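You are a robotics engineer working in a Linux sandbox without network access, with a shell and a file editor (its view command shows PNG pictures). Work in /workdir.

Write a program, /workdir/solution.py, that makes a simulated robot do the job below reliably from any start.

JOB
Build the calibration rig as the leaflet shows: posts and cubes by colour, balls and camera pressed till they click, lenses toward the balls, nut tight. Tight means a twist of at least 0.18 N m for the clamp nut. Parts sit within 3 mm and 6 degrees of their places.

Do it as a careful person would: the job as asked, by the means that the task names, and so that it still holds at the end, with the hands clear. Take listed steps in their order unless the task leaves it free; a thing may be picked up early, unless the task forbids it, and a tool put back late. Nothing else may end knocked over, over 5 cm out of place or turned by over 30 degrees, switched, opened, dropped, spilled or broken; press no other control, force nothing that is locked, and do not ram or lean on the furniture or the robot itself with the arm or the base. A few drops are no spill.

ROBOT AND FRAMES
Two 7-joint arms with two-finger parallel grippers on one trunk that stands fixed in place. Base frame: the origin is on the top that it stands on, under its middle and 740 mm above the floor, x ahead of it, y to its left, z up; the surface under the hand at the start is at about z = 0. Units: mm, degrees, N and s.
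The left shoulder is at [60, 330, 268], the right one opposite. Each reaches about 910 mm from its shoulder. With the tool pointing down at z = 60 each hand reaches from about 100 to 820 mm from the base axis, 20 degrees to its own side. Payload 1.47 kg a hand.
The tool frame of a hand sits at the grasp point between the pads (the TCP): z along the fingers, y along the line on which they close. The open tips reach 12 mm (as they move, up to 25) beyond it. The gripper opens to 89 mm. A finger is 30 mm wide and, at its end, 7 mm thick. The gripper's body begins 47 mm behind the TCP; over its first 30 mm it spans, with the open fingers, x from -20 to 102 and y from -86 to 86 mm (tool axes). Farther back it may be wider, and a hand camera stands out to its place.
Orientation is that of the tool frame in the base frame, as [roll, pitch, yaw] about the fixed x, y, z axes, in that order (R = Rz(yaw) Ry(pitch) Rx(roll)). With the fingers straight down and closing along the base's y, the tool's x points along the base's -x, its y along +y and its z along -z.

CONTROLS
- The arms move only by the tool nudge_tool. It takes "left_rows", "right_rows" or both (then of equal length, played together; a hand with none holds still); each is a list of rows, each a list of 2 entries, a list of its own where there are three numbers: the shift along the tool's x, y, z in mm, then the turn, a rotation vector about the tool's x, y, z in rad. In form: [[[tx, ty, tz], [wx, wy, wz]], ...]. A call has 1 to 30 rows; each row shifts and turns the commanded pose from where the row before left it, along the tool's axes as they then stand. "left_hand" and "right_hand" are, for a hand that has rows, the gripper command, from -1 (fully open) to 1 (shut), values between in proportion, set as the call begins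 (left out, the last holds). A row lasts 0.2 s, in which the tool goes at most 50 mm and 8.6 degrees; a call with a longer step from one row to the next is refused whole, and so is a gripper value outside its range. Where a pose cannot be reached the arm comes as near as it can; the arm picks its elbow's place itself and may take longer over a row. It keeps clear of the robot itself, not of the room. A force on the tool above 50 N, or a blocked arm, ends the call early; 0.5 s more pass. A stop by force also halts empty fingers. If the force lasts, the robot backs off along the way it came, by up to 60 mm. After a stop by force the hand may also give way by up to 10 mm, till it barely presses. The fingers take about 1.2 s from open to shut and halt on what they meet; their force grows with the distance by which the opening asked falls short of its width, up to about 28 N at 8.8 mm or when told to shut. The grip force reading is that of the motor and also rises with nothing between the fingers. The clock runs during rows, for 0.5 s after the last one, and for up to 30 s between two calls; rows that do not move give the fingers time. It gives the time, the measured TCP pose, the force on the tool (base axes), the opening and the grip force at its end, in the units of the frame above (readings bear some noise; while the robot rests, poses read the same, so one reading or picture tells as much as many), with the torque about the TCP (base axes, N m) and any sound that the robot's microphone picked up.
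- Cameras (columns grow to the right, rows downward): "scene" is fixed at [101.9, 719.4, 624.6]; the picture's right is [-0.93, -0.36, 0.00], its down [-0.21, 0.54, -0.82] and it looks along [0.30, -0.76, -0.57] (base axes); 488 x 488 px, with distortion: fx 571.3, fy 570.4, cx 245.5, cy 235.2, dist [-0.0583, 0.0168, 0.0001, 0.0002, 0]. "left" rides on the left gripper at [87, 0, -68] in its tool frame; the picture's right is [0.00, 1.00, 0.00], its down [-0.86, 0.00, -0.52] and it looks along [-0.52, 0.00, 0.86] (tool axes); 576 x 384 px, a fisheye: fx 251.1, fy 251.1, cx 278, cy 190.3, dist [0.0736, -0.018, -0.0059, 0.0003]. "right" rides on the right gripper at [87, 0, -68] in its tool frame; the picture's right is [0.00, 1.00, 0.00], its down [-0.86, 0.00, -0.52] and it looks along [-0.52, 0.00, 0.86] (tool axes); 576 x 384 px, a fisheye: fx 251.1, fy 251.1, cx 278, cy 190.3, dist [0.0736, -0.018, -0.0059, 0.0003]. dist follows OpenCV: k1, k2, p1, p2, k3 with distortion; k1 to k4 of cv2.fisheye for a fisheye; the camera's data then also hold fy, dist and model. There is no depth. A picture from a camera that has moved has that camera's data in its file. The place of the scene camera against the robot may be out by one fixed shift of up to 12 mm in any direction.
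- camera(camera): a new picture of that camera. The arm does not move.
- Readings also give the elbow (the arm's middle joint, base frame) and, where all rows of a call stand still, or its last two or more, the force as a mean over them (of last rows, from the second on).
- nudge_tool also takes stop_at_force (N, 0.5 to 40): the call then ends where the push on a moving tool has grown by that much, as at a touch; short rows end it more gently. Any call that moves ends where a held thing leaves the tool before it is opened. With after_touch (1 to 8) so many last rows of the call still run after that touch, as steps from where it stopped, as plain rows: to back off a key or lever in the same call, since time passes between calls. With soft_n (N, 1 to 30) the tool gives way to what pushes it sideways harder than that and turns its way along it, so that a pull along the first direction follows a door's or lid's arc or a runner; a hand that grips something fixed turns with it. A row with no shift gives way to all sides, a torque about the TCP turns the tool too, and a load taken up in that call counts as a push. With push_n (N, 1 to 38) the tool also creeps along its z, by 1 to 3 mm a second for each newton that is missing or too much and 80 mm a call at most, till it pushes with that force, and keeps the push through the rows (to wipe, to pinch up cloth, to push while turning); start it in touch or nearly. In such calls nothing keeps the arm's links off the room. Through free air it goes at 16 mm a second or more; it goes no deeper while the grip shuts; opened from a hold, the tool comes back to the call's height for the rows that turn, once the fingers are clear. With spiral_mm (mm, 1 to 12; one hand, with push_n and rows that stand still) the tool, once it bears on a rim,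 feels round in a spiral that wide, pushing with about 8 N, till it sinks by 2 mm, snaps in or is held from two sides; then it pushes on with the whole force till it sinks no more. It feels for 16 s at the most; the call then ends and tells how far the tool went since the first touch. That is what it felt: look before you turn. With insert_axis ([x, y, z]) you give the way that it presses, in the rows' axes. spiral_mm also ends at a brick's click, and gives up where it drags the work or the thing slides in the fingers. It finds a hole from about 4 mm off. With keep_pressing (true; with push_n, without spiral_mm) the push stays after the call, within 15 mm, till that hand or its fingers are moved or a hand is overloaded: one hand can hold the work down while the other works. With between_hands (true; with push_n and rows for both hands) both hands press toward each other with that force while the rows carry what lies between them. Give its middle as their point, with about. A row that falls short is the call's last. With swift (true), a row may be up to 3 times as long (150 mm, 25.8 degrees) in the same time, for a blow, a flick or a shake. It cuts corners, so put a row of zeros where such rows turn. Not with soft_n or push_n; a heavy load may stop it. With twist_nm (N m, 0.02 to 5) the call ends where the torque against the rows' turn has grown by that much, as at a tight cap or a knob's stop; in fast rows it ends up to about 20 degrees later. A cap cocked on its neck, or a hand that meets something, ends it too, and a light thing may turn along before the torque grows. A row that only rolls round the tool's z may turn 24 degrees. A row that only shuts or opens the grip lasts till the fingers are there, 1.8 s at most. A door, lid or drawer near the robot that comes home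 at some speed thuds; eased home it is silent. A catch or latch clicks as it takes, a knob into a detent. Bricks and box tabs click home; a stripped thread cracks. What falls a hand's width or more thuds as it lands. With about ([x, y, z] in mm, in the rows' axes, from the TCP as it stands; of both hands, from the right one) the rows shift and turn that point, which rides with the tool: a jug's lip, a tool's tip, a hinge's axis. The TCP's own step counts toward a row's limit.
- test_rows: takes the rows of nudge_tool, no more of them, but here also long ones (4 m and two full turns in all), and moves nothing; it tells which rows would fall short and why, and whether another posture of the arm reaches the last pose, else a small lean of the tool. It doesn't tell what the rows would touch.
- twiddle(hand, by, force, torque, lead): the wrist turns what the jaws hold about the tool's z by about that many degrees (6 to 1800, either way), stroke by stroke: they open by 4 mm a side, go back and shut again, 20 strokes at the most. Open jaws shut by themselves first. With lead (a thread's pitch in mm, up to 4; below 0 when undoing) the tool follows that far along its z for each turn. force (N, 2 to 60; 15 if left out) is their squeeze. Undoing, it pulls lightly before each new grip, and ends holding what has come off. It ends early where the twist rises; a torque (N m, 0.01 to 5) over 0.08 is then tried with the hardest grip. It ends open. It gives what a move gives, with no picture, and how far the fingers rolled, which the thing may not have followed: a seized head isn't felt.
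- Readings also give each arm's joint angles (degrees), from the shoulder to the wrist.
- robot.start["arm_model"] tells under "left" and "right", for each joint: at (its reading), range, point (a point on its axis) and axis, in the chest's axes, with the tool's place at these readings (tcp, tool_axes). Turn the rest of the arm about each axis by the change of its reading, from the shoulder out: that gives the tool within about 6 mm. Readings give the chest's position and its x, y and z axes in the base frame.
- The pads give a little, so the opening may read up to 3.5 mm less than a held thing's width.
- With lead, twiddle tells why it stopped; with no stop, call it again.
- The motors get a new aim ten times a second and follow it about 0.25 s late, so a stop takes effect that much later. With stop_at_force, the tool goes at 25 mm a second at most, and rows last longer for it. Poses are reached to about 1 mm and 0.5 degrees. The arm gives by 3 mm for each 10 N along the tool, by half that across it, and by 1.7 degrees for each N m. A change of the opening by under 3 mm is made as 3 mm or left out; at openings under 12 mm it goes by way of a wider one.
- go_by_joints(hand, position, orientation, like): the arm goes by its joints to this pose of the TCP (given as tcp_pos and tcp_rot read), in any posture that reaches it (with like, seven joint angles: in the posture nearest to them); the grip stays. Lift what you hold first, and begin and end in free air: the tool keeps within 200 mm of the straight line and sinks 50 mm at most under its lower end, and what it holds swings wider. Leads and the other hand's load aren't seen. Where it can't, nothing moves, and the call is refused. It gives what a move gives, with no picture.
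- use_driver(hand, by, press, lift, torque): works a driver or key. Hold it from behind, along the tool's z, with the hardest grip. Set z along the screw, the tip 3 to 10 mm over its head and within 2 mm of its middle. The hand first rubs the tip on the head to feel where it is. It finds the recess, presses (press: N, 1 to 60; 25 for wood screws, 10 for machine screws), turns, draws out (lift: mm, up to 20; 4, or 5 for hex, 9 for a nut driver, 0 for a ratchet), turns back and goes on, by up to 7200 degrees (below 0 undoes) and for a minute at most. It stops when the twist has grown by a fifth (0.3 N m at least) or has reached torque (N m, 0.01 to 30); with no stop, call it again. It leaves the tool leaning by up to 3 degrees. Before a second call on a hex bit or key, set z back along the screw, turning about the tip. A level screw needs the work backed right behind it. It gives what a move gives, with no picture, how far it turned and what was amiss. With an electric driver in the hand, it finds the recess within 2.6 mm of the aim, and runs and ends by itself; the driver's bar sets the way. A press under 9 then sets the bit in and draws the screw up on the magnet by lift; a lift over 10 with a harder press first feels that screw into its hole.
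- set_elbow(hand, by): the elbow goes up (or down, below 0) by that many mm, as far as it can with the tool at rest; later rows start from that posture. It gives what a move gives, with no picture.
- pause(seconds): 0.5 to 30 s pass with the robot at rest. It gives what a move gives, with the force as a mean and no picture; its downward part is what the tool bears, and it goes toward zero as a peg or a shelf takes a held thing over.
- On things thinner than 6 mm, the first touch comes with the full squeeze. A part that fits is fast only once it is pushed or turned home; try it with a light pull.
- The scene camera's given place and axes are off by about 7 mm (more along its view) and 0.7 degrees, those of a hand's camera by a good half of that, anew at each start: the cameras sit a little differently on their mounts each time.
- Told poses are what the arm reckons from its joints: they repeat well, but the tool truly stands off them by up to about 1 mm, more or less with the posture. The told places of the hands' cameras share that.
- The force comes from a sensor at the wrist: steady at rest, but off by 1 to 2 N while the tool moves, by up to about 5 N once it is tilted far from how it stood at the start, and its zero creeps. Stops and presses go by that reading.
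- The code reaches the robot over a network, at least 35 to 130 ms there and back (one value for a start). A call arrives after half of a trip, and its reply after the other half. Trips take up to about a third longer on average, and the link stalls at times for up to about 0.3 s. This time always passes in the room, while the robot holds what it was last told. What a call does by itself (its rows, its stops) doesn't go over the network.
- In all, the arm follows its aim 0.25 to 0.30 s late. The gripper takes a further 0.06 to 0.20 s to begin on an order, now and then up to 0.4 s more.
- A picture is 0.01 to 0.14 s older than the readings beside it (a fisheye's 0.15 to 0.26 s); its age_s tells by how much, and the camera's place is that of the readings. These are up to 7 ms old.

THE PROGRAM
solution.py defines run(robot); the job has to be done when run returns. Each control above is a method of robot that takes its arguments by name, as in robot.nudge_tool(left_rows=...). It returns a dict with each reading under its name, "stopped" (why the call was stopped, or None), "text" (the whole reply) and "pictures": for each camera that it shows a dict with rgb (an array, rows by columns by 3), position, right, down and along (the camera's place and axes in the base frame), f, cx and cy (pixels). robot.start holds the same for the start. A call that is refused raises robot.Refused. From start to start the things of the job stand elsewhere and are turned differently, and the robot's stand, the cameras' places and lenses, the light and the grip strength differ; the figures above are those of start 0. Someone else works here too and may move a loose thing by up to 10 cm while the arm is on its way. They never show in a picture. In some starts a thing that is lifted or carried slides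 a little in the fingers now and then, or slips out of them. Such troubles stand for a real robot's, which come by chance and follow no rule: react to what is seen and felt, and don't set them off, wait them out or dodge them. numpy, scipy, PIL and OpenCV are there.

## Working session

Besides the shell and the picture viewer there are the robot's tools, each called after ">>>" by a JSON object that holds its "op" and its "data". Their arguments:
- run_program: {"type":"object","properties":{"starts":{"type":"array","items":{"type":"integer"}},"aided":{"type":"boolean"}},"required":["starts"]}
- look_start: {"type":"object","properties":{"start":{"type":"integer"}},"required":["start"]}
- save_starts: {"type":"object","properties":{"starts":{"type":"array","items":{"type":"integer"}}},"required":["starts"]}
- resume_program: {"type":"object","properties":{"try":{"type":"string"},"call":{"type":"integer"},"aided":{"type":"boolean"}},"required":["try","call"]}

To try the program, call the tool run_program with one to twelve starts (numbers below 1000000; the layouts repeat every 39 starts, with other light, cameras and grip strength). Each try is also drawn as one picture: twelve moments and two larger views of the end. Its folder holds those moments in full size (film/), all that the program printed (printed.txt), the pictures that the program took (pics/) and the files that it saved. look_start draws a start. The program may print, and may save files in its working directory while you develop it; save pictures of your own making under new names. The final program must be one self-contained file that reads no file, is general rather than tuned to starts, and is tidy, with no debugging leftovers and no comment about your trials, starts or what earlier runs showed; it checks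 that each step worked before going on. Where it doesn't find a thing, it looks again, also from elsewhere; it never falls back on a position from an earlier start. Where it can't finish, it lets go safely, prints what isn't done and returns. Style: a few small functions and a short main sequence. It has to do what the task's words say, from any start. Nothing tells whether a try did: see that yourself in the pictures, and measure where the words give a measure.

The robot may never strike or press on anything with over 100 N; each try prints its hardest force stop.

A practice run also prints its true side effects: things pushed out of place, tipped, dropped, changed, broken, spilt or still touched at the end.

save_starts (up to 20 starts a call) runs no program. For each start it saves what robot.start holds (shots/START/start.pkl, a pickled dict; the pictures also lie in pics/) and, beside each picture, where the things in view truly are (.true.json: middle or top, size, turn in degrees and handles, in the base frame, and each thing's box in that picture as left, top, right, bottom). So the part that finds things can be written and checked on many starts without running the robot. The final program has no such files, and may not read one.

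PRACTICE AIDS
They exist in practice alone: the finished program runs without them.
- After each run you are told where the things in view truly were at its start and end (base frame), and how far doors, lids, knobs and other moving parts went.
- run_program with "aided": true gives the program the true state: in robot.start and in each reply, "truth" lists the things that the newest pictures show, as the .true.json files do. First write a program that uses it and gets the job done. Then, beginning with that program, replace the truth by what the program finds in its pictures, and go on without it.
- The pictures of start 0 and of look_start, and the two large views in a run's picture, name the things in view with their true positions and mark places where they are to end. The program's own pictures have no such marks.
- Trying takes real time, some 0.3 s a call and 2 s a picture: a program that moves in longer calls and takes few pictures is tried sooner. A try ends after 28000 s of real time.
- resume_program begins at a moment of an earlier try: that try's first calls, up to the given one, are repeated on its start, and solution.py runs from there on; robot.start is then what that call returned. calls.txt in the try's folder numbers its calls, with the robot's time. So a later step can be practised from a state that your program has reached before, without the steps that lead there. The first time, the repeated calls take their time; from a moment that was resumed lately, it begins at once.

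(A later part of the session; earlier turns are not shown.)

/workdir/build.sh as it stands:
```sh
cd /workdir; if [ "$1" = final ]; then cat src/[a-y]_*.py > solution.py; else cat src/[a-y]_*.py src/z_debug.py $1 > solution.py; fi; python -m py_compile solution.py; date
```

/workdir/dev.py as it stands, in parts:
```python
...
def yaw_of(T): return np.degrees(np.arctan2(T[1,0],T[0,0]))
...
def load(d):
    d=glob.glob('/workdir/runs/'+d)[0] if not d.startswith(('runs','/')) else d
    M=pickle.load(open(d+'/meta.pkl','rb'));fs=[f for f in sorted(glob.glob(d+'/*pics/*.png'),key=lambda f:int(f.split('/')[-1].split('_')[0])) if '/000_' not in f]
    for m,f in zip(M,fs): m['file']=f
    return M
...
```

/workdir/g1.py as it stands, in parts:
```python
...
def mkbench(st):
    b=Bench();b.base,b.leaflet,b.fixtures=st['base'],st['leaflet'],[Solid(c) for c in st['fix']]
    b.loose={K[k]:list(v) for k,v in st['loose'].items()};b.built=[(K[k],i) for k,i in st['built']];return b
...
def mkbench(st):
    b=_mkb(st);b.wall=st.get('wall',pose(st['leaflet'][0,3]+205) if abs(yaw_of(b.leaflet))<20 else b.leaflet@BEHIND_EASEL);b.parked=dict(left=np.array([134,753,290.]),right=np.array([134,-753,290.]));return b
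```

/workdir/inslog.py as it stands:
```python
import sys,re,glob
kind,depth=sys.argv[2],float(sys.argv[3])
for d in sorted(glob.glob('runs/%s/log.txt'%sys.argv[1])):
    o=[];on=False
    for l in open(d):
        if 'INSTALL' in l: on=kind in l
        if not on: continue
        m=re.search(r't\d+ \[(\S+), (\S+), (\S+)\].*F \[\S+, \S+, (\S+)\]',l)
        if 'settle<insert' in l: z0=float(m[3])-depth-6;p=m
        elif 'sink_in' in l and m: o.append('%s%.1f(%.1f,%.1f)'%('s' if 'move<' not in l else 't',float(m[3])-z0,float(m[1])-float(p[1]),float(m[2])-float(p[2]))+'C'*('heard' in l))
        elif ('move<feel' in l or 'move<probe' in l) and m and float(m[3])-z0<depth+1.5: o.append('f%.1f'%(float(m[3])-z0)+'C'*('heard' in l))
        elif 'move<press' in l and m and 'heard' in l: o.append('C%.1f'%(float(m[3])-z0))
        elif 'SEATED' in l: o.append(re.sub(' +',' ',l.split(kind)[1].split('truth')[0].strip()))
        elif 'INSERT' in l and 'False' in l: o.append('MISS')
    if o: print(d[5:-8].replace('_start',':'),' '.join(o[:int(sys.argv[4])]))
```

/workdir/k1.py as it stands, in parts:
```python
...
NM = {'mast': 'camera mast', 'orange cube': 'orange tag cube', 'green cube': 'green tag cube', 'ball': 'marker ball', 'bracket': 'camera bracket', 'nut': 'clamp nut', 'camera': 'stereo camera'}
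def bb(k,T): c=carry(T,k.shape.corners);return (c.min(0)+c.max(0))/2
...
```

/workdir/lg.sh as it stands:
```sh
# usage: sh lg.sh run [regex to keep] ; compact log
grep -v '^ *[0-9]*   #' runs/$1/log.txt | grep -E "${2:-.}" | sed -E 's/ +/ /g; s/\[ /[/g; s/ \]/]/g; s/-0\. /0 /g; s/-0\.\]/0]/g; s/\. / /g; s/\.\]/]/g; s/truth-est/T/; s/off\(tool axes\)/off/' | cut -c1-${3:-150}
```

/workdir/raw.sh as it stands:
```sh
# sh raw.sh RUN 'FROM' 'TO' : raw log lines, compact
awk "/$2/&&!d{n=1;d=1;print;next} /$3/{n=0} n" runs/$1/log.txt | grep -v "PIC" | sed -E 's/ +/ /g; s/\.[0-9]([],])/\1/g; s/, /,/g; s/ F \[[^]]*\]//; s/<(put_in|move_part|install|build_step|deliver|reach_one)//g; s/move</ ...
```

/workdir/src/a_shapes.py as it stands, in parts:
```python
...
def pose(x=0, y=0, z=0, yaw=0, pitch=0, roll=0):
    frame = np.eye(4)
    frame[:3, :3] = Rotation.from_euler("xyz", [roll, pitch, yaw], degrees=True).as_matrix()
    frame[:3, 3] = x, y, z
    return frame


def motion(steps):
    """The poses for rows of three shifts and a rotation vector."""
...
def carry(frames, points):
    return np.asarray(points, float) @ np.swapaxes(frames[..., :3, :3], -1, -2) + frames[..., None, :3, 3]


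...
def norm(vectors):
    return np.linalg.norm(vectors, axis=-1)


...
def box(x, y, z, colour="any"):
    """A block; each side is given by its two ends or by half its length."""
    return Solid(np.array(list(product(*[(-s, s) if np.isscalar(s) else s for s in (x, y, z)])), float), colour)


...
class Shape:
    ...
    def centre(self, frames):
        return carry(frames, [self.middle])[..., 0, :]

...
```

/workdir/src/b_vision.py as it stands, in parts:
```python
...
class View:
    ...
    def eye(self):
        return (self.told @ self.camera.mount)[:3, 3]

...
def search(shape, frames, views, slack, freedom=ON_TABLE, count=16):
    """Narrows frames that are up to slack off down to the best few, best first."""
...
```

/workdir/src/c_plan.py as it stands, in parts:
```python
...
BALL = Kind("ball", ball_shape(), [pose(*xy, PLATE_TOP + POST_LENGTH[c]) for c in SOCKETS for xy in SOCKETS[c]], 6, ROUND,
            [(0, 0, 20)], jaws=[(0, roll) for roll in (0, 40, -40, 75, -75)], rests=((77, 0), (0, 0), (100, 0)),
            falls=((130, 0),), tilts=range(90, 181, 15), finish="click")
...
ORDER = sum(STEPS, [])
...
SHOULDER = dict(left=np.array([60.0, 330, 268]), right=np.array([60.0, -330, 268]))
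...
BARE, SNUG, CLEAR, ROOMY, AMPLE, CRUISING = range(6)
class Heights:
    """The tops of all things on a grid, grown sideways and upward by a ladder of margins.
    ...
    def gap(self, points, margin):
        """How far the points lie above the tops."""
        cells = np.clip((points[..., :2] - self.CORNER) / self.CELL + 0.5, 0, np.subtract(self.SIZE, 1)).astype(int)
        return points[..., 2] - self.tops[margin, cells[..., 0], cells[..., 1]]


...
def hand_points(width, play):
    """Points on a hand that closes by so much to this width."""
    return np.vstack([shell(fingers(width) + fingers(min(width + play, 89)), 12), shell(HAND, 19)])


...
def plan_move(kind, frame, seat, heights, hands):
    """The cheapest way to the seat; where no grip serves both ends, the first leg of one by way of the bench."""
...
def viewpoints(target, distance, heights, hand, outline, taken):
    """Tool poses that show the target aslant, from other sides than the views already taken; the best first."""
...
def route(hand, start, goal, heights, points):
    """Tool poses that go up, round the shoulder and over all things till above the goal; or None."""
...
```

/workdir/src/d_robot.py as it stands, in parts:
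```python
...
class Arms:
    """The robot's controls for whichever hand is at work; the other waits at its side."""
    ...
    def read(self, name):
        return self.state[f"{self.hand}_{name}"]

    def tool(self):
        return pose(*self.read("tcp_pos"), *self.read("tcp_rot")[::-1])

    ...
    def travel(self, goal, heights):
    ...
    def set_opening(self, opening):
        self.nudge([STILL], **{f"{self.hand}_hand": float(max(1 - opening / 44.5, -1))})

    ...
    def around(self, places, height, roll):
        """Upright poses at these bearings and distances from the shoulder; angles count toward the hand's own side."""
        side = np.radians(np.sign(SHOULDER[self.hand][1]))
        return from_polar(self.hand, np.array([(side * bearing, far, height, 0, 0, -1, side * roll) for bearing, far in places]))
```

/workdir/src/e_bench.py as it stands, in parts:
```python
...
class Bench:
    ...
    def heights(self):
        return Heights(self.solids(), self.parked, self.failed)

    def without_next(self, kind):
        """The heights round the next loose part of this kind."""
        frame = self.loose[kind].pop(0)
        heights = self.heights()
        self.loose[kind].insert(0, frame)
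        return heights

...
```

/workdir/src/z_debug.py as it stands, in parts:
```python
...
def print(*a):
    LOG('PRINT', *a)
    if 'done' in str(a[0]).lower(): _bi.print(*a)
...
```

```bash
cd /workdir && cat > f1.py <<'E'
from k1 import *
import re
S=pickle.load(open(glob.glob('shots/*/start.pkl')[0],'rb'));AM=S['arm_model']
def fk(hand,J):
    m=AM[hand];T=np.eye(4)
    for j,q in zip(m['joints'],J):
        T=T@pose(*j['point'])@motion(np.r_[0,0,0,np.multiply(j['axis'],q-j['at'])])@pose(*-np.array(j['point']))
    E=np.eye(4);E[:3,:3]=np.transpose(m['tool_axes']);E[:3,3]=m['tcp'];return pose(z=268)@T@E
if __name__=='__main__':
    print({k:(v if k!='joints' else [(j['range'],j['point']) for j in v]) for k,v in AM['left'].items()})
    a,b=np.array([-125,42,137,152,-48,85,-6]),np.array([6,-30,0,154,-28,67,-26])
    for t in np.linspace(0,1,7): print(fk('left',a+t*(b-a))[:3,3].round())
    R=[]
    for f in glob.glob('runs/02[5-9]*/log.txt'):
        p=None
        for l in open(f):
            m=re.search(r' ([lr]) t\d+ (\[[^]]*\]).* J (\[[^]]*\])',l)
            if not m: continue
            if 'raise_elbow' in l:
                h=dict(l='left',r='right')[m[1]];a,b=np.array(eval(p[3])),np.array(eval(m[3]));d=fk(h,(a+b)/2)[:3,3]-(fk(h,a)+fk(h,b))[:3,3]/2
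                R.append([abs(a[2]),a[1],eval(m[2])[2],norm(d[:2]),d[2]])
            p=m
    R=np.array(R);print(np.percentile(R[:,3],[50,90,99]),np.percentile(R[:,4],[1,10,50,90,99]));print(R[np.argsort(-R[:,3])[:8]].astype(int))
E
OMP_NUM_THREADS=1 python f1.py; sh raw.sh 029_start47 'PLAN ball left seated' '1098 BASE' | cut -c1-120 | tail -14
```

```text
{'at': [12.54, 18.92, 26.82, 83.63, -8.69, 79.45, -140.24], 'range': [[-175.0, 175.0], [-116.0, 118.0], [-175.0, 175.0], [-3.0, 181.0], [-175.0, 175.0], [-95.0, 178.0], [-175.0, 175.0]], 'point': [[60.0, 330.0, 0.0], [60.0, 330.0, 0.0], [152.8, 309.4, 277.2], [190.9, 276.6, 262.0], [468.2, 61.6, 274.8], [468.2, 61.6, 274.8], [526.8, 13.2, 177.8]], 'axis': [[0.0, 0.0, -1.0], [0.2171, 0.9762, 0.0], [-0.3166, 0.0704, -0.9459], [0.6104, 0.7784, -0.1464], [-0.7567, 0.6277, 0.1827], [0.6388, 0.7694, 0.0022], [-0.0017, -0.0015, 1.0]], 'slides': [False, False, False, False, False, False, False], 'tcp': [527.1, 13.4, 28.0], 'tool_axes': [[-1.0, -0.0011, -0.0017], [-0.0011, 1.0, 0.0015], [0.0017, 0.0015, -1.0]]}
1073 #461 travel<pick l t837 [310,-207,94] [165,15,11] w 39.6 J [42,29,20,108,16,37,60] 
1075 #462 travel<pick l t840 [312,-206,96] [153,-2,-40] w 39.6 J [25,33,37,109,12,35,6] 
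1076 #463 travel<pick l t842 [311,-205,95] [157,-24,-84] w 39.6 J [12,40,50,110,4,33,-40] 
1078 #464 travel<pick l t843 [311,-205,76] [-179,-36,-129] w 39.6 J [5,50,58,110,-8,31,-75] 
1081 #467 pick l t846 [311,-204,66] [179,-36,-128] w 39.6 J [5,51,57,111,-8,30,-75] 
1082 #468 pick l t848 [312,-204,30] [-179,-36,-129] w 39.6 J [7,54,54,110,-10,27,-77] 
1083 #469 settle<pick l t848 [312,-204,31] [179,-36,-129] w 39.6 J [7,55,54,110,-10,27,-76] 
1084 #470 settle<pick l t849 [311,-205,30] [-179,-36,-129] w 39.6 J [8,54,54,110,-10,27,-76] 
1084 #471 settle<pick l t850 [311,-205,32] [179,-36,-129] w 39.6 J [7,55,54,110,-10,27,-76] 
1085 #472 set_opening<pick l t852 [311,-205,31] [179,-36,-129] w 24.8 J [7,55,54,110,-10,27,-76] 
1087 #473 pick l t853 [311,-205,57] [179,-36,-129] w 24.8 J [6,52,56,110,-9,29,-76] 
1092 #474 travel l t858 [350,63,152] [-169,3,-128] w 24.8 J [-83,23,128,147,-34,42,-60] 
1096 #476 travel l t861 [297,243,106] [179,40,-112] w 24.8 J [-96,20,145,159,-48,71,-30] 
1098 GRIP ball foot [-0.1 -0. -0] rot [-0.2 0.1 0] 0.37->0.42 truth-est [0.3 0.7 0] yaw 158.0 tilt 0Traceback (most recent call last):
  File "/workdir/f1.py", line 12, in <module>
    for t in np.linspace(0,1,7): print(fk('left',a+t*(b-a))[:3,3].round())
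                                       ~~^^^^^^^^^^^^^^^^^^
  File "/workdir/f1.py", line 6, in fk
    for j,q in zip(m['joints'],J):
                   ~^^^^^^^^^^
KeyError: 'joints'
```

```bash
cd /workdir && python - <<'E'
s=open('f1.py').read()
s=s.replace("""    for j,q in zip(m['joints'],J):
        T=T@pose(*j['point'])@motion(np.r_[0,0,0,np.multiply(j['axis'],q-j['at'])])@pose(*-np.array(j['point']))""","""    for p,ax,at,q in zip(m['point'],m['axis'],m['at'],J):
        T=T@pose(*p)@motion(np.r_[0,0,0,np.multiply(ax,q-at)])@pose(*-np.array(p))""")
s=s.replace("    print({k:(v if","    0 and print({k:(v if")
open('f1.py','w').write(s)
E
OMP_NUM_THREADS=1 python f1.py
```

```text
[328. 395. 178.]
[291. 374. 102.]
[257. 390.  69.]
[252. 419.  74.]
[273. 436. 105.]
[306. 428. 146.]
[335. 394. 183.]
[0.83 3.13 9.4 ] [-12.76  -1.55   2.95   7.22  14.14]
[[ 137   42  179   83 -106]
 [  39 -106  259   43   74]
 [  86   26   95   26  -42]
 [  65   51  152   25  -48]
 [  61  -80  147   23   70]
 [  59  -46  273   10   30]
 [  36  -53  303    8   13]
 [  35  -53  297    7   12]]
```

```bash
cd /workdir && cat > f2.py <<'E'
from k1 import *
d='runs/029_start47';E=pickle.load(open(d+'/ev.pkl','rb'));M=load(d)
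for m in M:
    if 470<m['call']<530: print(m['call'],[(t['centre'],t['yaw']) for t in m['truth'] if t['name']=='rig base'])
e=[e for e in E if e['what']=='install' and e['kind']=='ball' and e['index']==5][0];b=mkbench(e['state']);h=b.heights()
pts=hand_points(40,0)
for T in (pose(31,94,121,0,16,179),pose(-8,111,89,-60,0,180),pose(0,92,125,45,0,180)):
    P=carry(T,pts);print([h.gap(P,m).min().round() for m in range(6)],P[h.gap(P,CLEAR).argmin()],pts[h.gap(P,CLEAR).argmin()])
c=BALL.shape.centre(b.loose[BALL][0]);V=viewpoints(c,160,h,'left',pts,[]);print(c,len(V),[route('left',T,v,h,pts) is not None for v in V[:20]])
p=plan_move(BALL,b.loose[BALL][0],b.base@BALL.seats[5],b.without_next(BALL),['left','right']);print(p.hand,p.cost,p.seated,(p.source@p.grip).round(2))
E
OMP_NUM_THREADS=1 python f2.py;  sh raw.sh 029_start47 '1582 PRINT' '1719 PRINT' | cut -c1-140 | head -12
```

```text
478 [([358.0, 227.0, 17.0], -97.0)]
498 [([366.0, 231.0, 17.0], -101.0)]
501 [([366.0, 231.0, 17.0], -101.0)]
506 [([366.0, 231.0, 17.0], -101.0)]
510 [([366.0, 231.0, 17.0], -101.0)]
514 [([366.0, 231.0, 17.0], -101.0)]
525 [([366.0, 231.0, 17.0], -101.0)]
528 [([366.0, 231.0, 17.0], -101.0)]
[np.float64(48.0), np.float64(47.0), np.float64(46.0), np.float64(13.0), np.float64(-553.0), np.float64(33.0)] [ 52.42  25.8  163.03] [  9.    69.   -45.11]
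[np.float64(35.0), np.float64(34.0), np.float64(33.0), np.float64(-462.0), np.float64(-516.0), np.float64(5.0)] [ 16.38  40.78 150.  ] [ 73.  14. -61.]
[np.float64(89.0), np.float64(88.0), np.float64(-377.0), np.float64(-408.0), np.float64(-549.0), np.float64(-378.0)] [  9.9   28.36 225.  ] [ -38.   52. -100.]
[ 2.43 94.46 12.2 ] 50 [False, False, False, False, False, False, False, False, False, False, False, False, False, False, False, False, False, False, False, False]
left 11.155590929065903 False [[-0.53  0.85  0.06  5.08]
 [ 0.85  0.53 -0.05 97.87]
 [-0.08  0.03 -1.   30.73]
 [ 0.    0.    0.    1.  ]]
1582 PRINT ball: the arm has no free way
1598 PRINT ball: the arm has no free way
1629 PRINT ball: the arm has no free way
1629 INSTALL ball 5 call 685 MB 332 cpu 237
1642 PRINT ball: the arm has no free way
1650 PRINT ball: the arm has no free way
1659 PRINT ball: the arm has no free way
1665 PRINT ball: the arm has no free way
1671 PRINT ball: the arm has no free way
1671 INSTALL ball 5 call 685 MB 332 cpu 273
1679 PRINT ball: the arm has no free way
1687 PRINT ball: the arm has no free way
```

```bash
cd /workdir && cat > e7.py <<'E'


def run(robot):
    import re
    arms = Arms(robot); h = Heights([box((100, 800), 800, (0, 130))], dict(SHOULDER), [])
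    arms.hand = 'left'; arms.travel(arms.around([(60, 400)], 290, 0)[0], h); arms.hand = 'right'
    arms.set_opening(40)
    def row(a, b):
        c = np.linalg.inv(a) @ b; return [c[:3, 3].tolist(), Rotation.from_matrix(c[:3, :3]).as_rotvec().tolist()]
    for bearing in (-120, -50, 30, 75, 120):
        at = lambda r, z, tilt, roll=0: pose(60, -330, 0, bearing) @ pose(r, 0, z, pitch=tilt) @ pose(roll=180) @ pose(yaw=roll)
        arms.travel(at(220, 220, 20), h)
        for tilt, roll in ((35, 0), (25, 0), (15, 0), (35, 90)):
            o = []
            for z in (30, 40, 50, 60, 75, 90, 110, 140):
                T = [arms.tool(), at(160, z, tilt, roll), at(50, z, tilt, roll)]
                t = robot.test_rows(right_rows=[row(T[0], T[1]), row(T[1], T[2])])['text']
                m = re.findall(r'short by ([\d.]+) mm', t); s = float(m[-1]) if m else 0
                P = carry(at(50 + s, z, tilt, roll), hand_points(40, 0)); R = norm((P - SHOULDER['right'])[:, :2])
                o.append('%d:%d(r%d z%d%s)' % (z, 50 + s, R.min(), P[R.argmin(), 2], 'b' if 'body' in t else '?'))
            _bi.print(bearing, tilt, roll, *o)
    _bi.print(t)
E
sh build.sh e7.py
```

```text
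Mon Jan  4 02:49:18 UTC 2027
```

>>> {"op": "run_program", "data": {"starts": [61], "aided": true}}

```text
start 61: the program crashed; ended at 45 s after 144 calls; force stops 0; side effects: none; picture: runs/030_start61/film.png
truly, at the start (base frame, mm): rig base middle [271.0, -123.0, 17.0], turned -4.0 degrees; red post middle [342.0, -392.0, 29.0], turned -90.0 degrees; yellow post middle [342.0, -288.0, 39.0], turned -90.0 degrees; blue post middle [398.0, -340.0, 49.0], turned -90.0 degrees; red post middle [342.0, -340.0, 29.0], turned -90.0 degrees; blue post middle [398.0, -392.0, 49.0], turned -90.0 degrees; yellow post middle [398.0, -288.0, 39.0], turned -90.0 degrees; green tag cube middle [330.0, 5.0, 17.0], turned -96.0 degrees; orange tag cube middle [129.0, 184.0, 17.0], turned -28.0 degrees; camera mast middle [410.0, 120.0, 66.0], turned -90.0 degrees; camera bracket middle [387.0, 200.0, 9.0], turned 133.0 degrees; marker ball middle [37.0, -198.0, 11.0], turned 92.0 degrees; marker ball middle [222.0, -340.0, 19.0], turned -90.0 degrees; marker ball middle [14.0, -254.0, 11.0], turned 77.0 degrees; marker ball middle [278.0, -288.0, 19.0], turned -90.0 degrees; marker ball middle [278.0, -340.0, 19.0], turned -90.0 degrees
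truly, at the end (base frame, mm): rig base middle [271.0, -123.0, 17.0], turned -4.0 degrees; red post middle [342.0, -392.0, 29.0], turned -90.0 degrees; yellow post middle [342.0, -288.0, 39.0], turned -90.0 degrees; blue post middle [398.0, -340.0, 49.0], turned -90.0 degrees; red post middle [342.0, -340.0, 29.0], turned -90.0 degrees; blue post middle [398.0, -392.0, 49.0], turned -90.0 degrees; yellow post middle [398.0, -288.0, 39.0], turned -90.0 degrees; green tag cube middle [330.0, 5.0, 17.0], turned -96.0 degrees; orange tag cube middle [129.0, 184.0, 17.0], turned -28.0 degrees; camera mast middle [410.0, 120.0, 66.0], turned -90.0 degrees; camera bracket middle [387.0, 200.0, 9.0], turned 133.0 degrees; marker ball middle [37.0, -198.0, 11.0], turned 92.0 degrees; marker ball middle [222.0, -340.0, 19.0], turned -90.0 degrees; marker ball middle [14.0, -254.0, 11.0], turned 77.0 degrees; marker ball middle [278.0, -288.0, 19.0], turned -90.0 degrees; marker ball middle [278.0, -340.0, 19.0], turned -90.0 degrees
0:120(r85 z151b) 75:114(r79 z166b) 90:107(r72 z181b) 110:102(r67 z201b) 140:102(r67 z231b)
-120 35 90 30:114(r78 z25b) 40:114(r78 z35b) 50:114(r78 z45b) 60:114(r78 z55b) 75:114(r78 z70b) 90:114(r78 z85b) 110:101(r65 z105b) 140:101(r65 z135b)
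-50 35 0 30:94(r70 z19b) 40:102(r78 z29b) 50:105(r81 z39b) 60:105(r81 z49b) 75:105(r81 z64b) 90:105(r81 z79b) 110:97(r73 z99b) 140:97(r73 z129b)
-50 25 0 30:96(r75 z14?) 40:99(r77 z24?) 50:102(r80 z34b) 60:102(r80 z44b) 75:102(r80 z59b) 90:102(r80 z74b) 110:94(r73 z94b) 140:94(r73 z124b)
-50 15 0 30:116(r81 z121b) 40:105(r70 z131?) 50:105(r70 z141b) 60:105(r70 z151b) 75:100(r65 z166b) 90:102(r67 z181b) 110:102(r67 z201b) 140:97(r62 z231b)
-50 35 90 30:116(r80 z25b) 40:116(r80 z35b) 50:116(r80 z45b) 60:116(r80 z55b) 75:116(r80 z70b) 90:114(r78 z85b) 110:110(r74 z105b) 140:110(r74 z135b)
30 35 0 30:99(r75 z19b) 40:107(r83 z29b) 50:110(r86 z39b) 60:110(r86 z49b) 75:110(r86 z64b) 90:110(r86 z79b) 110:96(r72 z99b) 140:96(r72 z129b)
30 25 0 30:99(r77 z14b) 40:116(r94 z24b) 50:111(r89 z34b) 60:107(r85 z44b) 75:107(r85 z59b) 90:107(r85 z74b) 110:97(r75 z94b) 140:94(r73 z124b)
30 15 0 30:111(r76 z121?) 40:105(r70 z131b) 50:104(r69 z141b) 60:103(r68 z151b) 75:103(r68 z166b) 90:120(r85 z181b) 110:102(r67 z201b) 140:102(r67 z231b)
30 35 90 30:120(r84 z25b) 40:120(r84 z35b) 50:120(r84 z45b) 60:120(r84 z55b) 75:120(r84 z70b) 90:119(r83 z85b) 110:108(r72 z105b) 140:108(r72 z135b)
75 35 0 30:88(r65 z19b) 40:96(r72 z29b) 50:99(r75 z39b) 60:99(r75 z49b) 75:99(r75 z64b) 90:99(r75 z79b) 110:90(r67 z99b) 140:90(r67 z129b)
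75 25 0 30:96(r75 z14b) 40:94(r73 z24b) 50:97(r75 z34b) 60:97(r75 z44b) 75:97(r75 z59b) 90:97(r75 z74b) 110:88(r67 z94b) 140:87(r66 z124b)
75 15 0 30:116(r81 z121b) 40:105(r70 z131?) 50:95(r60 z141?) 60:96(r61 z151?) 75:97(r62 z166b) 90:113(r78 z181b) 110:102(r67 z201b) 140:96(r61 z231b)
75 35 90 30:108(r72 z25b) 40:108(r72 z35b) 50:108(r72 z45b) 60:108(r72 z55b) 75:108(r72 z70b) 90:108(r72 z85b) 110:101(r65 z105b) 140:101(r65 z135b)
Traceback (most recent call last):
  File "solution.py", line 1652, in run
    arms.travel(at(220, 220, 20), h)
    ~~~~~~~~~~~^^^^^^^^^^^^^^^^^^^^^
  File "solution.py", line 908, in travel
    raise Setback("the arm has no free way")
<run_path>.Setback: the arm has no free way
```

```bash
cd /workdir && sh build.sh; for r in 43 61; do sh lg.sh 029_start$r '.' | awk '/CAL/{print} /INSTALL mast/{p=1} /INSTALL orange/{p=0} p'; python inslog.py 029_start$r mast 22 20; done; sh lg.sh 029_start44 '.' 170 | awk '/INSTALL camera/{p=1} p' | grep -v FIND; python inslog.py 029_start44 camera 4 40
```

```text
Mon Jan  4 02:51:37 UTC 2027
 64 CAL [291.6 71.3 0] [-179.6 0 0] mount [1.5 0.8 -1.9] [0 -0.1 0] ['0.75', '0.76', '0.72']
 121 CAL [291.4 71.5 0] [-179.8 0 0] mount [-1 3.2 16.6] [-0.3 -0.2 0.2] ['0.68', '0.74', '0.71']
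 387 INSTALL mast 0 call 80 MB 296 cpu 59
 422 SEEN mast [359.6 270.4 2.8] [0.3 0 0] 0.57 T [0.4 -0.4 0.2] yaw -90.0 tilt 0
 422 PLAN mast left seated cost 0.0 w 20.4 tilts 0 0 hold [0 0 5]
 447 GRIP mast foot [1.5 -0.4 -3] rot [0.2 3 0] 0.52->0.64 T [-0.1 -0.6 -17.2] yaw -180.0 tilt 0
 447 BASE moved [0 -0.6] [291.5 70.9 0] [-179.7 0 0] 0.71
 447 AIM [0 0 0] [0 0 0]
 500 FELT spirals 2 h 16.1
 500 INSERT mast False off [-3.9 -0.8 -15.9] dz 16.1 F [1.6, 1.3, 6.0] 
 546 SEEN mast [360.9 270.6 2.7] [0.5 0 0] 0.60 T [0.1 0.4 0.3] yaw -90.0 tilt 0
 547 PLAN mast left seated cost 0.0 w 20.4 tilts 0 0 hold [0 0 5]
 571 GRIP mast foot [-1.3 -0.6 -0.4] rot [0.4 0.1 -0.1] 0.61->0.71 T [-0.3 0 -0.5] yaw -179.0 tilt 0
 571 BASE moved [-1.1 2] [290.4 72.8 0] [-178.8 0 0] 0.71
 571 AIM [0 0 0] [0 0 0]
 589 FELT spirals 1 h 0.5
 589 INSERT mast True off [-1.8 1.4 -0.5] dz 0.5 F [0.9, 0.9, 0.9] 
 593 SEATED mast True [0.2 0.9 0.1] 1.3 deg 0.59 T [-0.4 -0.1 0] yaw -179.0 tilt 0
029:43 t17.4(-0.2,1.5) s16.5(-0.5,2.4) s15.5(0.4,3.0) MISS t20.0(0.8,0.1) s1.0(-1.3,1.6) True [0.2 0.9 0.1] 1.3 deg 0.59
 66 CAL [271.5 -122.5 -0.1] [-4.1 0 0] mount [1 1.9 4.8] [0.2 0.2 -0.2] ['0.73', '0.78', '0.73']
 122 CAL [272 -122.6 -0.1] [-4.3 0 0] mount [4.4 0.2 1.1] [0.5 0.4 -0.1] ['0.75', '0.70', '0.68']
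 399 INSTALL mast 0 call 82 MB 296 cpu 59
 435 SEEN mast [410.9 119.8 2.4] [-0.2 0 0] 0.58 T [-0.9 0.2 0.6] yaw -90.0 tilt 0
 435 PLAN mast right seated cost 0.6 w 20.4 tilts 10 10 hold [0 0 5]
 461 GRIP mast foot [-2.3 -0.4 0.8] rot [0.1 -1.1 -0.1] 0.55->0.58 T [0.2 -0.2 -22.6] yaw -4.0 tilt 1
 461 BASE moved [-0.3 0.4] [271.7 -122.3 -0.1] [-4.2 0 0] 0.79
 461 AIM [0 0 0] [0 0 0]
 489 FELT spirals 1 h 22.4
 489 INSERT mast False off [-1.7 -0.5 -22.4] dz 22.4 F [0.9, -0.9, 7.7] 
 530 SEEN mast [276.4 117.8 0] [1 0 0] 0.63 T [-0.4 0.2 0] yaw -90.0 tilt 0
 531 PLAN mast right seated cost 0.6 w 20.4 tilts 10 10 hold [0 0 5]
 553 GRIP mast foot [-0.1 -0.4 -0.7] rot [0.1 0.4 -0.2] 0.60->0.63 T [-0.1 0.9 0.6] yaw -4.0 tilt 0
 553 BASE moved [0 0] [271.8 -122.3 -0.1] [-4.3 0 0] 0.76
 553 AIM [0 0 0] [0 0 0]
 561 FELT spirals 1 h -0.4
 561 INSERT mast True off [-1.1 0 0.6] dz -0.4 F [-0.1, -0.2, 0.6] 
 565 SEATED mast True [-0.2 -0.4 0.1] 0.6 deg 0.60 T [0 -0.8 0.1] yaw -4.0 tilt 0
029:61 t23.9(-0.1,0.7) s22.8(-0.9,1.1) MISS t19.5(-0.5,-0.3) s-0.6(-0.8,-1.1) True [-0.2 -0.4 0.1] 0.6 deg 0.60
2022 INSTALL camera 0 call 839 MB 336 cpu 193
2032 SEEN camera [475.8 151 0] [-178.4 0 0] 0.54 
2033 PLAN camera right seated cost 1.6 w 46.0 tilts 0 0 hold [0 0 10.2]
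2059 PRINT camera: it slipped out of the fingers
2146 SEEN camera [481 142.4 0] [-174.4 0 0] 0.53 
2184 SEEN camera [481 142.2 0] [-174.4 0 0] 0.53 
2184 PLAN camera left seated cost 1.6 w 46.0 tilts 0 0 hold [0 0 10.2]
2212 GRIP camera foot [4.1 -0.7 4.4] rot [0 0.3 -0.1] -0.28->0.35 
2212 BASE moved [0.7 -0.1] [263.1 9.5 -0.1] [173.2 0 0] 0.38
2212 AIM [-0.1 0.1 0] [0.4 0 0]
2387 FELT probes 25 None h 11.7
2387 INSERT camera False off [-0.6 1.8 -11.7] dz 11.7 F [-2.2, -0.2, 1.7] 
2448 SEEN camera [305 209.1 0] [0.2 0 0] 0.53 
2448 PLAN camera right seated cost 0.5 w 46.0 tilts 0 0 hold [0 0 10.2]
2480 GRIP camera foot [-0.3 0.7 -0.3] rot [-0.2 2.9 0.2] 0.01->0.43 
2491 BASE moved [-0.3 -0.3] [262.8 9.2 -0.1] [173.1 0 0] 0.14
2491 AIM [0.2 0 0] [-0.1 0 0]
2501 GRIP camera foot [-0.8 -0.2 0.3] rot [0 -0.4 0.1] 0.44->0.44 
2501 AIM [0 0 0] [0 0 0]
2519 FELT probes 3 [1.8 0] h 0.3
2533 INSERT camera True off [-1.6 -0.1 1.9] dz -1.9 F [-6.7, -2.3, 21.2] click
2539 PRINT Done: the rig is built.
029:44 MISS f3.0 f3.1 f0.5 C-1.7
```

```bash
cd /workdir && for r in 029_start38 029_start45 029_start41 028_start31; do sh lg.sh $r 'SEEN ball|PLAN ball|GRIP ball|FELT|INSERT ball' | grep -B3 -A1 -E 'probes ([7-9]|[12][0-9]) '; done; sh lg.sh 029_start45 'SEEN|PLAN|PRINT|INSTALL' | awk '/INSTALL yellow post 0/{p=1} /INSTALL yellow post 1/{p=0} /INSTALL ball 5/{p=1} /INSTALL bracket/{p=0} p'
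```

```text
1852 SEEN ball [311.9 -386.3 7.5] [91.1 -76.8 0] 0.49 
1853 PLAN ball right seated cost 4.6 w 24.1 tilts 37 40 hold [8 0 17.9]
1875 GRIP ball foot [0.2 0.4 -0.9] rot [0 0 0] 0.26->0.21 
1957 FELT probes 21 [0 3] h 1.3
1976 INSERT ball True off [-2.4 1.9 3.6] dz -4.3 F [1.2, -0.2, 27.2] click
1621 SEEN ball [505.3 -43.5 7.5] [-48.1 -76.2 0] 0.46 
1624 PLAN ball right seated cost 4.6 w 24.1 tilts 26 50 hold [-8 0 17.9]
1646 GRIP ball foot [-0.4 0.7 -0.7] rot [0.1 0.1 -0.1] 0.02->0.16 
1727 FELT probes 21 [0 3] h 1.7
1738 INSERT ball True off [3.1 1.5 0.7] dz -2.8 F [-0.5, -1.1, 27.2] click
1129 SEEN ball [176.9 109.8 6.5] [81.3 -68.8 0] 0.26 T [-0.1 -1.9 -1.9] yaw -13.0 tilt 77
1130 PLAN ball left seated cost 3.9 w 24.1 tilts 39 30 hold [8 0 17.9]
1151 GRIP ball foot [1.9 1.1 1.6] rot [0 0 0] -0.04->0.31 T [1.3 2.5 0.6] yaw 6.0 tilt 9
1202 FELT probes 11 [-2.7 1.5] h 1.6
1219 INSERT ball True off [0.4 -0.2 4.3] dz -3.5 F [-0.5, -0.4, 26.8] click
--
1355 SEEN ball [108.2 -139.9 6.7] [-108.8 -73.9 0] 0.30 T [1 2.2 -1.1] yaw -177.0 tilt 77
1358 PLAN ball right seated cost 4.5 w 24.1 tilts 34 40 hold [8 0 17.9]
1395 GRIP ball foot [0.4 0.5 -0.4] rot [0 0 0] 0.20->0.25 T [0.4 0.3 0.4] yaw -165.0 tilt 21
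1444 FELT probes 13 [2.7 1.5] h 1.4
1467 INSERT ball True off [-11.8 -1.7 7.1] dz -13.1 F [3.0, 0.1, 20.9] 
1066 SEEN ball [176.7 -223.1 7.8] [176.9 -77.1 0] 0.41 T [1.3 0.2 -1.3] yaw 88.0 tilt 77
1066 PLAN ball right seated cost 6.4 w 24.1 tilts 27 50 hold [8 0 17.9]
1087 GRIP ball foot [1.1 1 0.1] rot [0 0 0] 0.12->0.54 T [0.8 0.5 -1.3] yaw 48.0 tilt 1
1112 FELT probes 7 [0.9 1.5] h 1.2
1116 INSERT ball True off [-1 1.1 -0.7] dz -0.3 F [1.0, 1.0, 8.2] click
 661 INSTALL yellow post 0 call 247 MB 295 cpu 76
 673 SEEN yellow post [392.3 -188.1 1.6] [61.6 0 0] 0.46 T [-0.3 0.1 1.4] yaw -90.0 tilt 0
 675 PLAN yellow post right seated cost 0.0 w 12.0 tilts 0 0 hold [0 0 4.9]
 695 PRINT yellow post: it slipped out of the fingers
 989 SEEN yellow post [298.5 485.1 6] [167.1 -90 180] 0.67 T [-0.9 0.6 0] yaw 77.0 tilt 90
1026 SEEN yellow post [298.4 484.8 6] [-13.1 -90 0] 0.65 T [-0.7 0.7 0] yaw 77.0 tilt 90
1029 PLAN yellow post left seated cost 10.8 w 12.0 tilts 40 50 hold [11.5 0 21.4]
1069 PRINT yellow post: the arm has no free way
1098 SEEN yellow post [225.6 303.4 6] [44.7 -90 180] 0.70 T [2.1 1.6 0] yaw -45.0 tilt 90
1101 PLAN yellow post left VIA [475 105 0] [75 0 0] cost 11.4 w 12.0 tilts 40 50 hold [11.5 0 21.4]
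1175 SEEN yellow post [475 105.2 0] [125.2 0 0] 0.55 T [0 -1.2 0] yaw -113.0 tilt 0
1178 PLAN yellow post left seated cost 0.2 w 12.0 tilts 0 0 hold [0 0 11.9]
2138 INSTALL ball 5 call 1011 MB 310 cpu 270
2192 SEEN ball [583.3 120.8 26.5] [107.2 -80.1 -180] 0.23 
2205 PRINT ball: no grip reaches it
2275 PRINT ball: it isn't where it was seen
2529 SEEN ball [328 -239.6 3] [-40.7 0 0] 0.50 T [0 -0.3 -0.1] yaw -90.0 tilt 0
2560 SEEN ball [328.3 -239.9 2.9] [-69.6 0 0] 0.42 T [-0.4 -0.1 0.1] yaw -90.0 tilt 0
2561 PLAN ball right seated cost 0.4 w 24.1 tilts 0 0 hold [0 0 11.9]
```

```bash
cd /workdir && awk '/1444 FELT/{n=1} n&&c++<26' runs/029_start41/log.txt | sed -E 's/ +/ /g; s/ J \[[^]]*\]//; s/<(put_in|move_part|install|build_step|deliver|reach_one)//g' | cut -c1-190; sh raw.sh 029_start45 '1029 PLAN' '1069 PRINT' | cut -c1-130 | tail -16
```

```text
1444 FELT probes 13 [2.7 1.5] h 1.4
1445 #637 move<press<insert r t1184 [453.9, 117.4, 106.5] [179.9, -40.1, 98.3] F [-0.3, -0.4, 2.2] w 24.4 
1447 #638 move<press<insert r t1185 [453.8, 118.0, 106.4] [179.2, -39.9, 98.8] F [-0.2, -0.6, 5.6] w 24.4 
1449 #639 move<press<insert r t1186 [453.9, 117.6, 106.3] [179.6, -40.0, 98.4] F [0.0, -1.0, 7.9] w 24.4 
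1450 #640 move<press<insert r t1187 [454.6, 117.9, 106.3] [179.6, -40.3, 98.3] F [0.4, -0.8, 12.1] w 24.4 
1452 #641 move<press<insert r t1188 [454.3, 117.5, 106.2] [-179.9, -40.3, 98.3] F [0.8, -1.1, 14.9] w 24.4 
1454 #642 move<press<insert r t1190 [453.6, 117.5, 106.2] [179.3, -39.8, 98.5] F [1.1, -1.5, 18.6] w 24.4 
1456 #643 move<press<insert r t1190 [454.0, 118.2, 106.1] [179.9, -40.0, 98.2] F [1.4, -1.9, 21.8] w 24.4 
1457 #644 move<press<insert r t1192 [453.8, 117.3, 106.2] [179.7, -40.0, 98.6] F [1.3, -1.5, 24.3] w 24.4 
1459 #645 move<press<insert r t1193 [454.2, 118.5, 105.2] [179.4, -40.1, 98.8] F [2.0, -0.8, 27.0] w 24.4 
1462 #646 move<press<insert r t1194 [453.8, 118.4, 105.1] [179.5, -40.2, 98.5] F [2.6, -0.1, 29.1] w 24.4 
1464 #647 move<press<insert r t1195 [453.6, 117.0, 104.2] [180.0, -40.1, 98.3] F [2.9, -0.2, 30.6] w 23.9 
1465 #648 move<press<insert r t1196 [454.1, 117.0, 103.2] [180.0, -40.1, 98.3] F [2.8, -0.8, 33.1] w 23.9 
1467 #649 move<press<insert r t1198 [450.1, 115.2, 92.8] [-179.2, -39.7, 97.7] F [3.0, 0.1, 20.9] w 22.8 
1467 INSERT ball True off(tool axes) [-11.8 -1.7 7.1] dz -13.1 F [3.0, 0.1, 20.9] 
1470 #650 move r t1199 [441.6, 114.6, 95.4] [-177.6, -37.9, 96.8] F [-0.7, 0.1, -1.1] w 22.8 
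1474 #651 move<travel<lay_down r t1202 [337.8, 66.3, 168.0] [-150.1, -16.3, 61.9] F [-0.6, 0.3, -0.8] w 22.8 
1476 #652 move<travel<lay_down r t1204 [235.3, -3.8, 133.8] [-153.3, 22.4, 32.7] F [-0.5, 0.5, -0.4] w 22.8 
1479 #653 move<travel<lay_down r t1207 [178.8, -59.6, 61.4] [-179.8, 36.9, 0.3] F [-0.6, 0.2, -0.6] w 22.8 
1482 #654 move<lay_down r t1210 [179.0, -59.5, 29.4] [-179.8, 36.8, 0.3] F [-0.7, 0.4, 0.0] w 22.8 STOP stopped in row 13 (right hand): the force on the tool changed by as much as was asked;
1483 #655 set_opening<let_go<lay_down r t1212 [179.0, -59.5, 29.3] [-179.8, 36.8, 0.3] F [-0.4, 0.4, -0.6] w 40.5 
1484 #656 move<let_go<lay_down r t1213 [178.7, -59.6, 73.8] [-179.8, 36.7, 0.3] F [-0.9, 0.3, -1.2] w 40.5 
1490 #657 move<travel<look_at r t1218 [174.5, -57.2, 91.8] [-179.7, 16.3, 105.0] F [-0.2, -0.3, -0.5] w 40.5 
1492 #659 PIC 89 look_at<inspect
1494 #660 move<travel<look_at r t1222 [176.1, -59.3, 91.9] [-179.6, 6.4, 40.5] F [-0.6, 0.2, -0.7] w 40.5 
1496 #661 move<travel<look_at r t1226 [177.9, -61.8, 91.1] [-180.0, 16.2, -30.3] F [-0.3, 0.3, -0.7] w 40.5 
1035 #448 travel<pick l t845 [285,517,97] [162,11,94] w 27.9 J [-58,-24,9,165,38,40,16] 
1038 #449 travel<pick l t848 [241,498,74] [-179,40,167] w 27.9 J [-87,-29,18,176,69,53,42] 
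1040 #452 pick l t851 [241,498,66] [179,40,167] w 27.9 J [-84,-26,16,176,71,50,40] 
1042 #453 pick l t853 [241,498,29] [-179,40,166] w 27.9 J [-83,-11,17,173,81,43,27] 
1042 #454 settle<pick l t854 [241,498,29] [-179,40,166] w 27.9 J [-83,-11,17,173,81,43,27] 
1043 #455 settle<pick l t854 [241,498,29] [-179,40,166] w 27.9 J [-83,-11,17,173,81,43,27] 
1044 #456 set_opening<pick l t856 [241,498,29] [-179,40,166] w 12.0 J [-83,-11,17,173,81,43,27] 
1046 #457 pick l t857 [239,497,54] [-179,40,166] w 12.0 J [-83,-21,16,175,74,48,36] 
1051 #458 travel l t862 [345,596,107] [-150,10,-63] w 12.0 J [-44,-7,17,156,93,-7,173] (row 19: joint 7 at its end (1 is at the sh
1052 #459 step_aside<travel l t864 [359,609,106] [-150,9,-63] w 12.0 J [-44,-4,17,153,89,-7,176] 
1060 #460 travel<lay_down l t871 [330,437,110] [176,15,86] w 12.0 J [-59,-22,29,157,32,54,33] 
1062 #461 raise_elbow<travel<lay_down l t872 [330,437,110] [176,15,87] w 12.0 J [-37,-20,6,158,23,50,40] 
1064 #462 travel<lay_down l t875 [265,346,60] [179,39,44] w 12.0 J [-28,0,8,152,17,67,12] 
1068 #463 lay_down l t878 [265,345,29] [179,40,44] w 12.0 J [-28,6,8,152,17,61,11] STOP stopped in row 13 (left hand): the force o
1069 #464 set_opening<let_go<lay_down l t880 [265,345,29] [179,40,44] w 27.6 J [-28,6,8,152,17,61,11] 
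1069 #465 let_go<lay_down l t881 [265,346,74] [179,39,44] w 27.6 J [-28,-3,7,151,17,70,13] 
```

```bash
cd /workdir && cat > f3.py <<'E'
from k1 import *
for d in sorted(glob.glob('runs/'+sys.argv[1])):
    M=pickle.load(open(d+'/meta.pkl','rb'));o={};base=None
    for m in M:
        for t in m['truth'] or []:
            if t['name']=='rig base': base=pose(*t['centre'][:2],0,t['yaw'])
        for k in ORDER:
            for i,s in enumerate(k.seats):
                for t in m['truth'] or []:
                    if base is not None and t['name']==NM.get(k.name,k.name) and norm(bb(k,base@s)-t['centre'])<8: o[k.name,i]=(norm(bb(k,base@s)-t['centre']),t['tilt'],(t['yaw']-yaw_of(base)+180/k.symmetry)%(360/k.symmetry)-180/k.symmetry if k.symmetry<8 else 0)
    w=lambda j:max(o,key=lambda k:abs(o[k][j]))
    print(d[5:],len(o),*['%s %.1f'%(w(j)[0],o[w(j)][j]) for j in range(3)],sep=' | ')
E
OMP_NUM_THREADS=1 python f3.py '02[89]*'; grep -B3 -A3 "INSERT camera" runs/028_start24/log.txt | sed -E 's/ +/ /g; s/ J \[[^]]*\]//' | cut -c1-170
```

```text
028_start12 | 16 | ball 1.0 | mast 0.0 | mast -1.0
028_start24 | 15 | ball 1.8 | mast 0.0 | mast 2.0
028_start26 | 16 | ball 1.6 | mast 0.0 | mast 1.0
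028_start27 | 15 | ball 1.7 | mast 0.0 | mast -1.0
028_start30 | 16 | ball 1.4 | mast 0.0 | mast 1.0
028_start31 | 15 | ball 1.7 | mast 0.0 | mast -2.0
028_start32 | 15 | ball 1.4 | mast 0.0 | mast -1.0
028_start33 | 15 | ball 1.5 | mast 0.0 | bracket -1.0
028_start34 | 15 | ball 1.2 | mast 0.0 | bracket -2.0
028_start36 | 16 | ball 1.6 | mast 0.0 | mast -2.0
029_start37 | 15 | ball 1.5 | mast 0.0 | mast -2.0
029_start38 | 16 | ball 1.6 | mast 0.0 | mast -1.0
029_start39 | 15 | mast 1.5 | mast 0.0 | mast -1.0
029_start40 | 15 | green cube 1.7 | mast 0.0 | mast -1.0
029_start41 | 15 | ball 1.8 | mast 0.0 | bracket -1.0
029_start42 | 15 | ball 1.3 | mast 0.0 | bracket -1.0
029_start43 | 15 | ball 1.6 | mast 0.0 | mast -1.0
029_start44 | 15 | green cube 1.4 | mast 0.0 | green cube 1.0
029_start45 | 16 | ball 1.2 | mast 0.0 | mast 1.0
029_start47 | 13 | ball 1.2 | mast 0.0 | mast 0.0
029_start61 | 14 | ball 1.5 | mast 0.0 | mast 0.0
1996 #783 move<press<insert l t1595 [213.6, -142.2, 158.8] [-180.0, 1.5, 1.4] F [5.2, 3.2, 20.3] w 45.9 
1998 #784 move<press<insert l t1596 [213.3, -141.8, 158.8] [179.9, 1.4, 1.4] F [6.3, 3.2, 23.2] w 45.9 
2001 #785 move<press<insert l t1598 [212.7, -140.9, 157.9] [179.6, 1.3, 1.2] F [6.9, 2.8, 26.2] w 45.9 heard: snap
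2001 INSERT camera True off(tool axes) [ 2.3 -0.2 -0.3] dz 0.3 F [6.9, 2.8, 26.2] click
2004 #786 set_opening<let_go<put_in<move_part l t1600 [212.7, -140.6, 158.0] [179.7, 1.3, 1.2] F [0.0, 1.6, 1.1] w 62.0 
2004 #787 move<let_go<put_in<move_part l t1601 [206.9, -136.3, 186.2] [-179.5, 2.5, 0.7] F [-0.3, 1.6, 1.0] w 62.0 
2004 PRINT Done: the rig is built.
```

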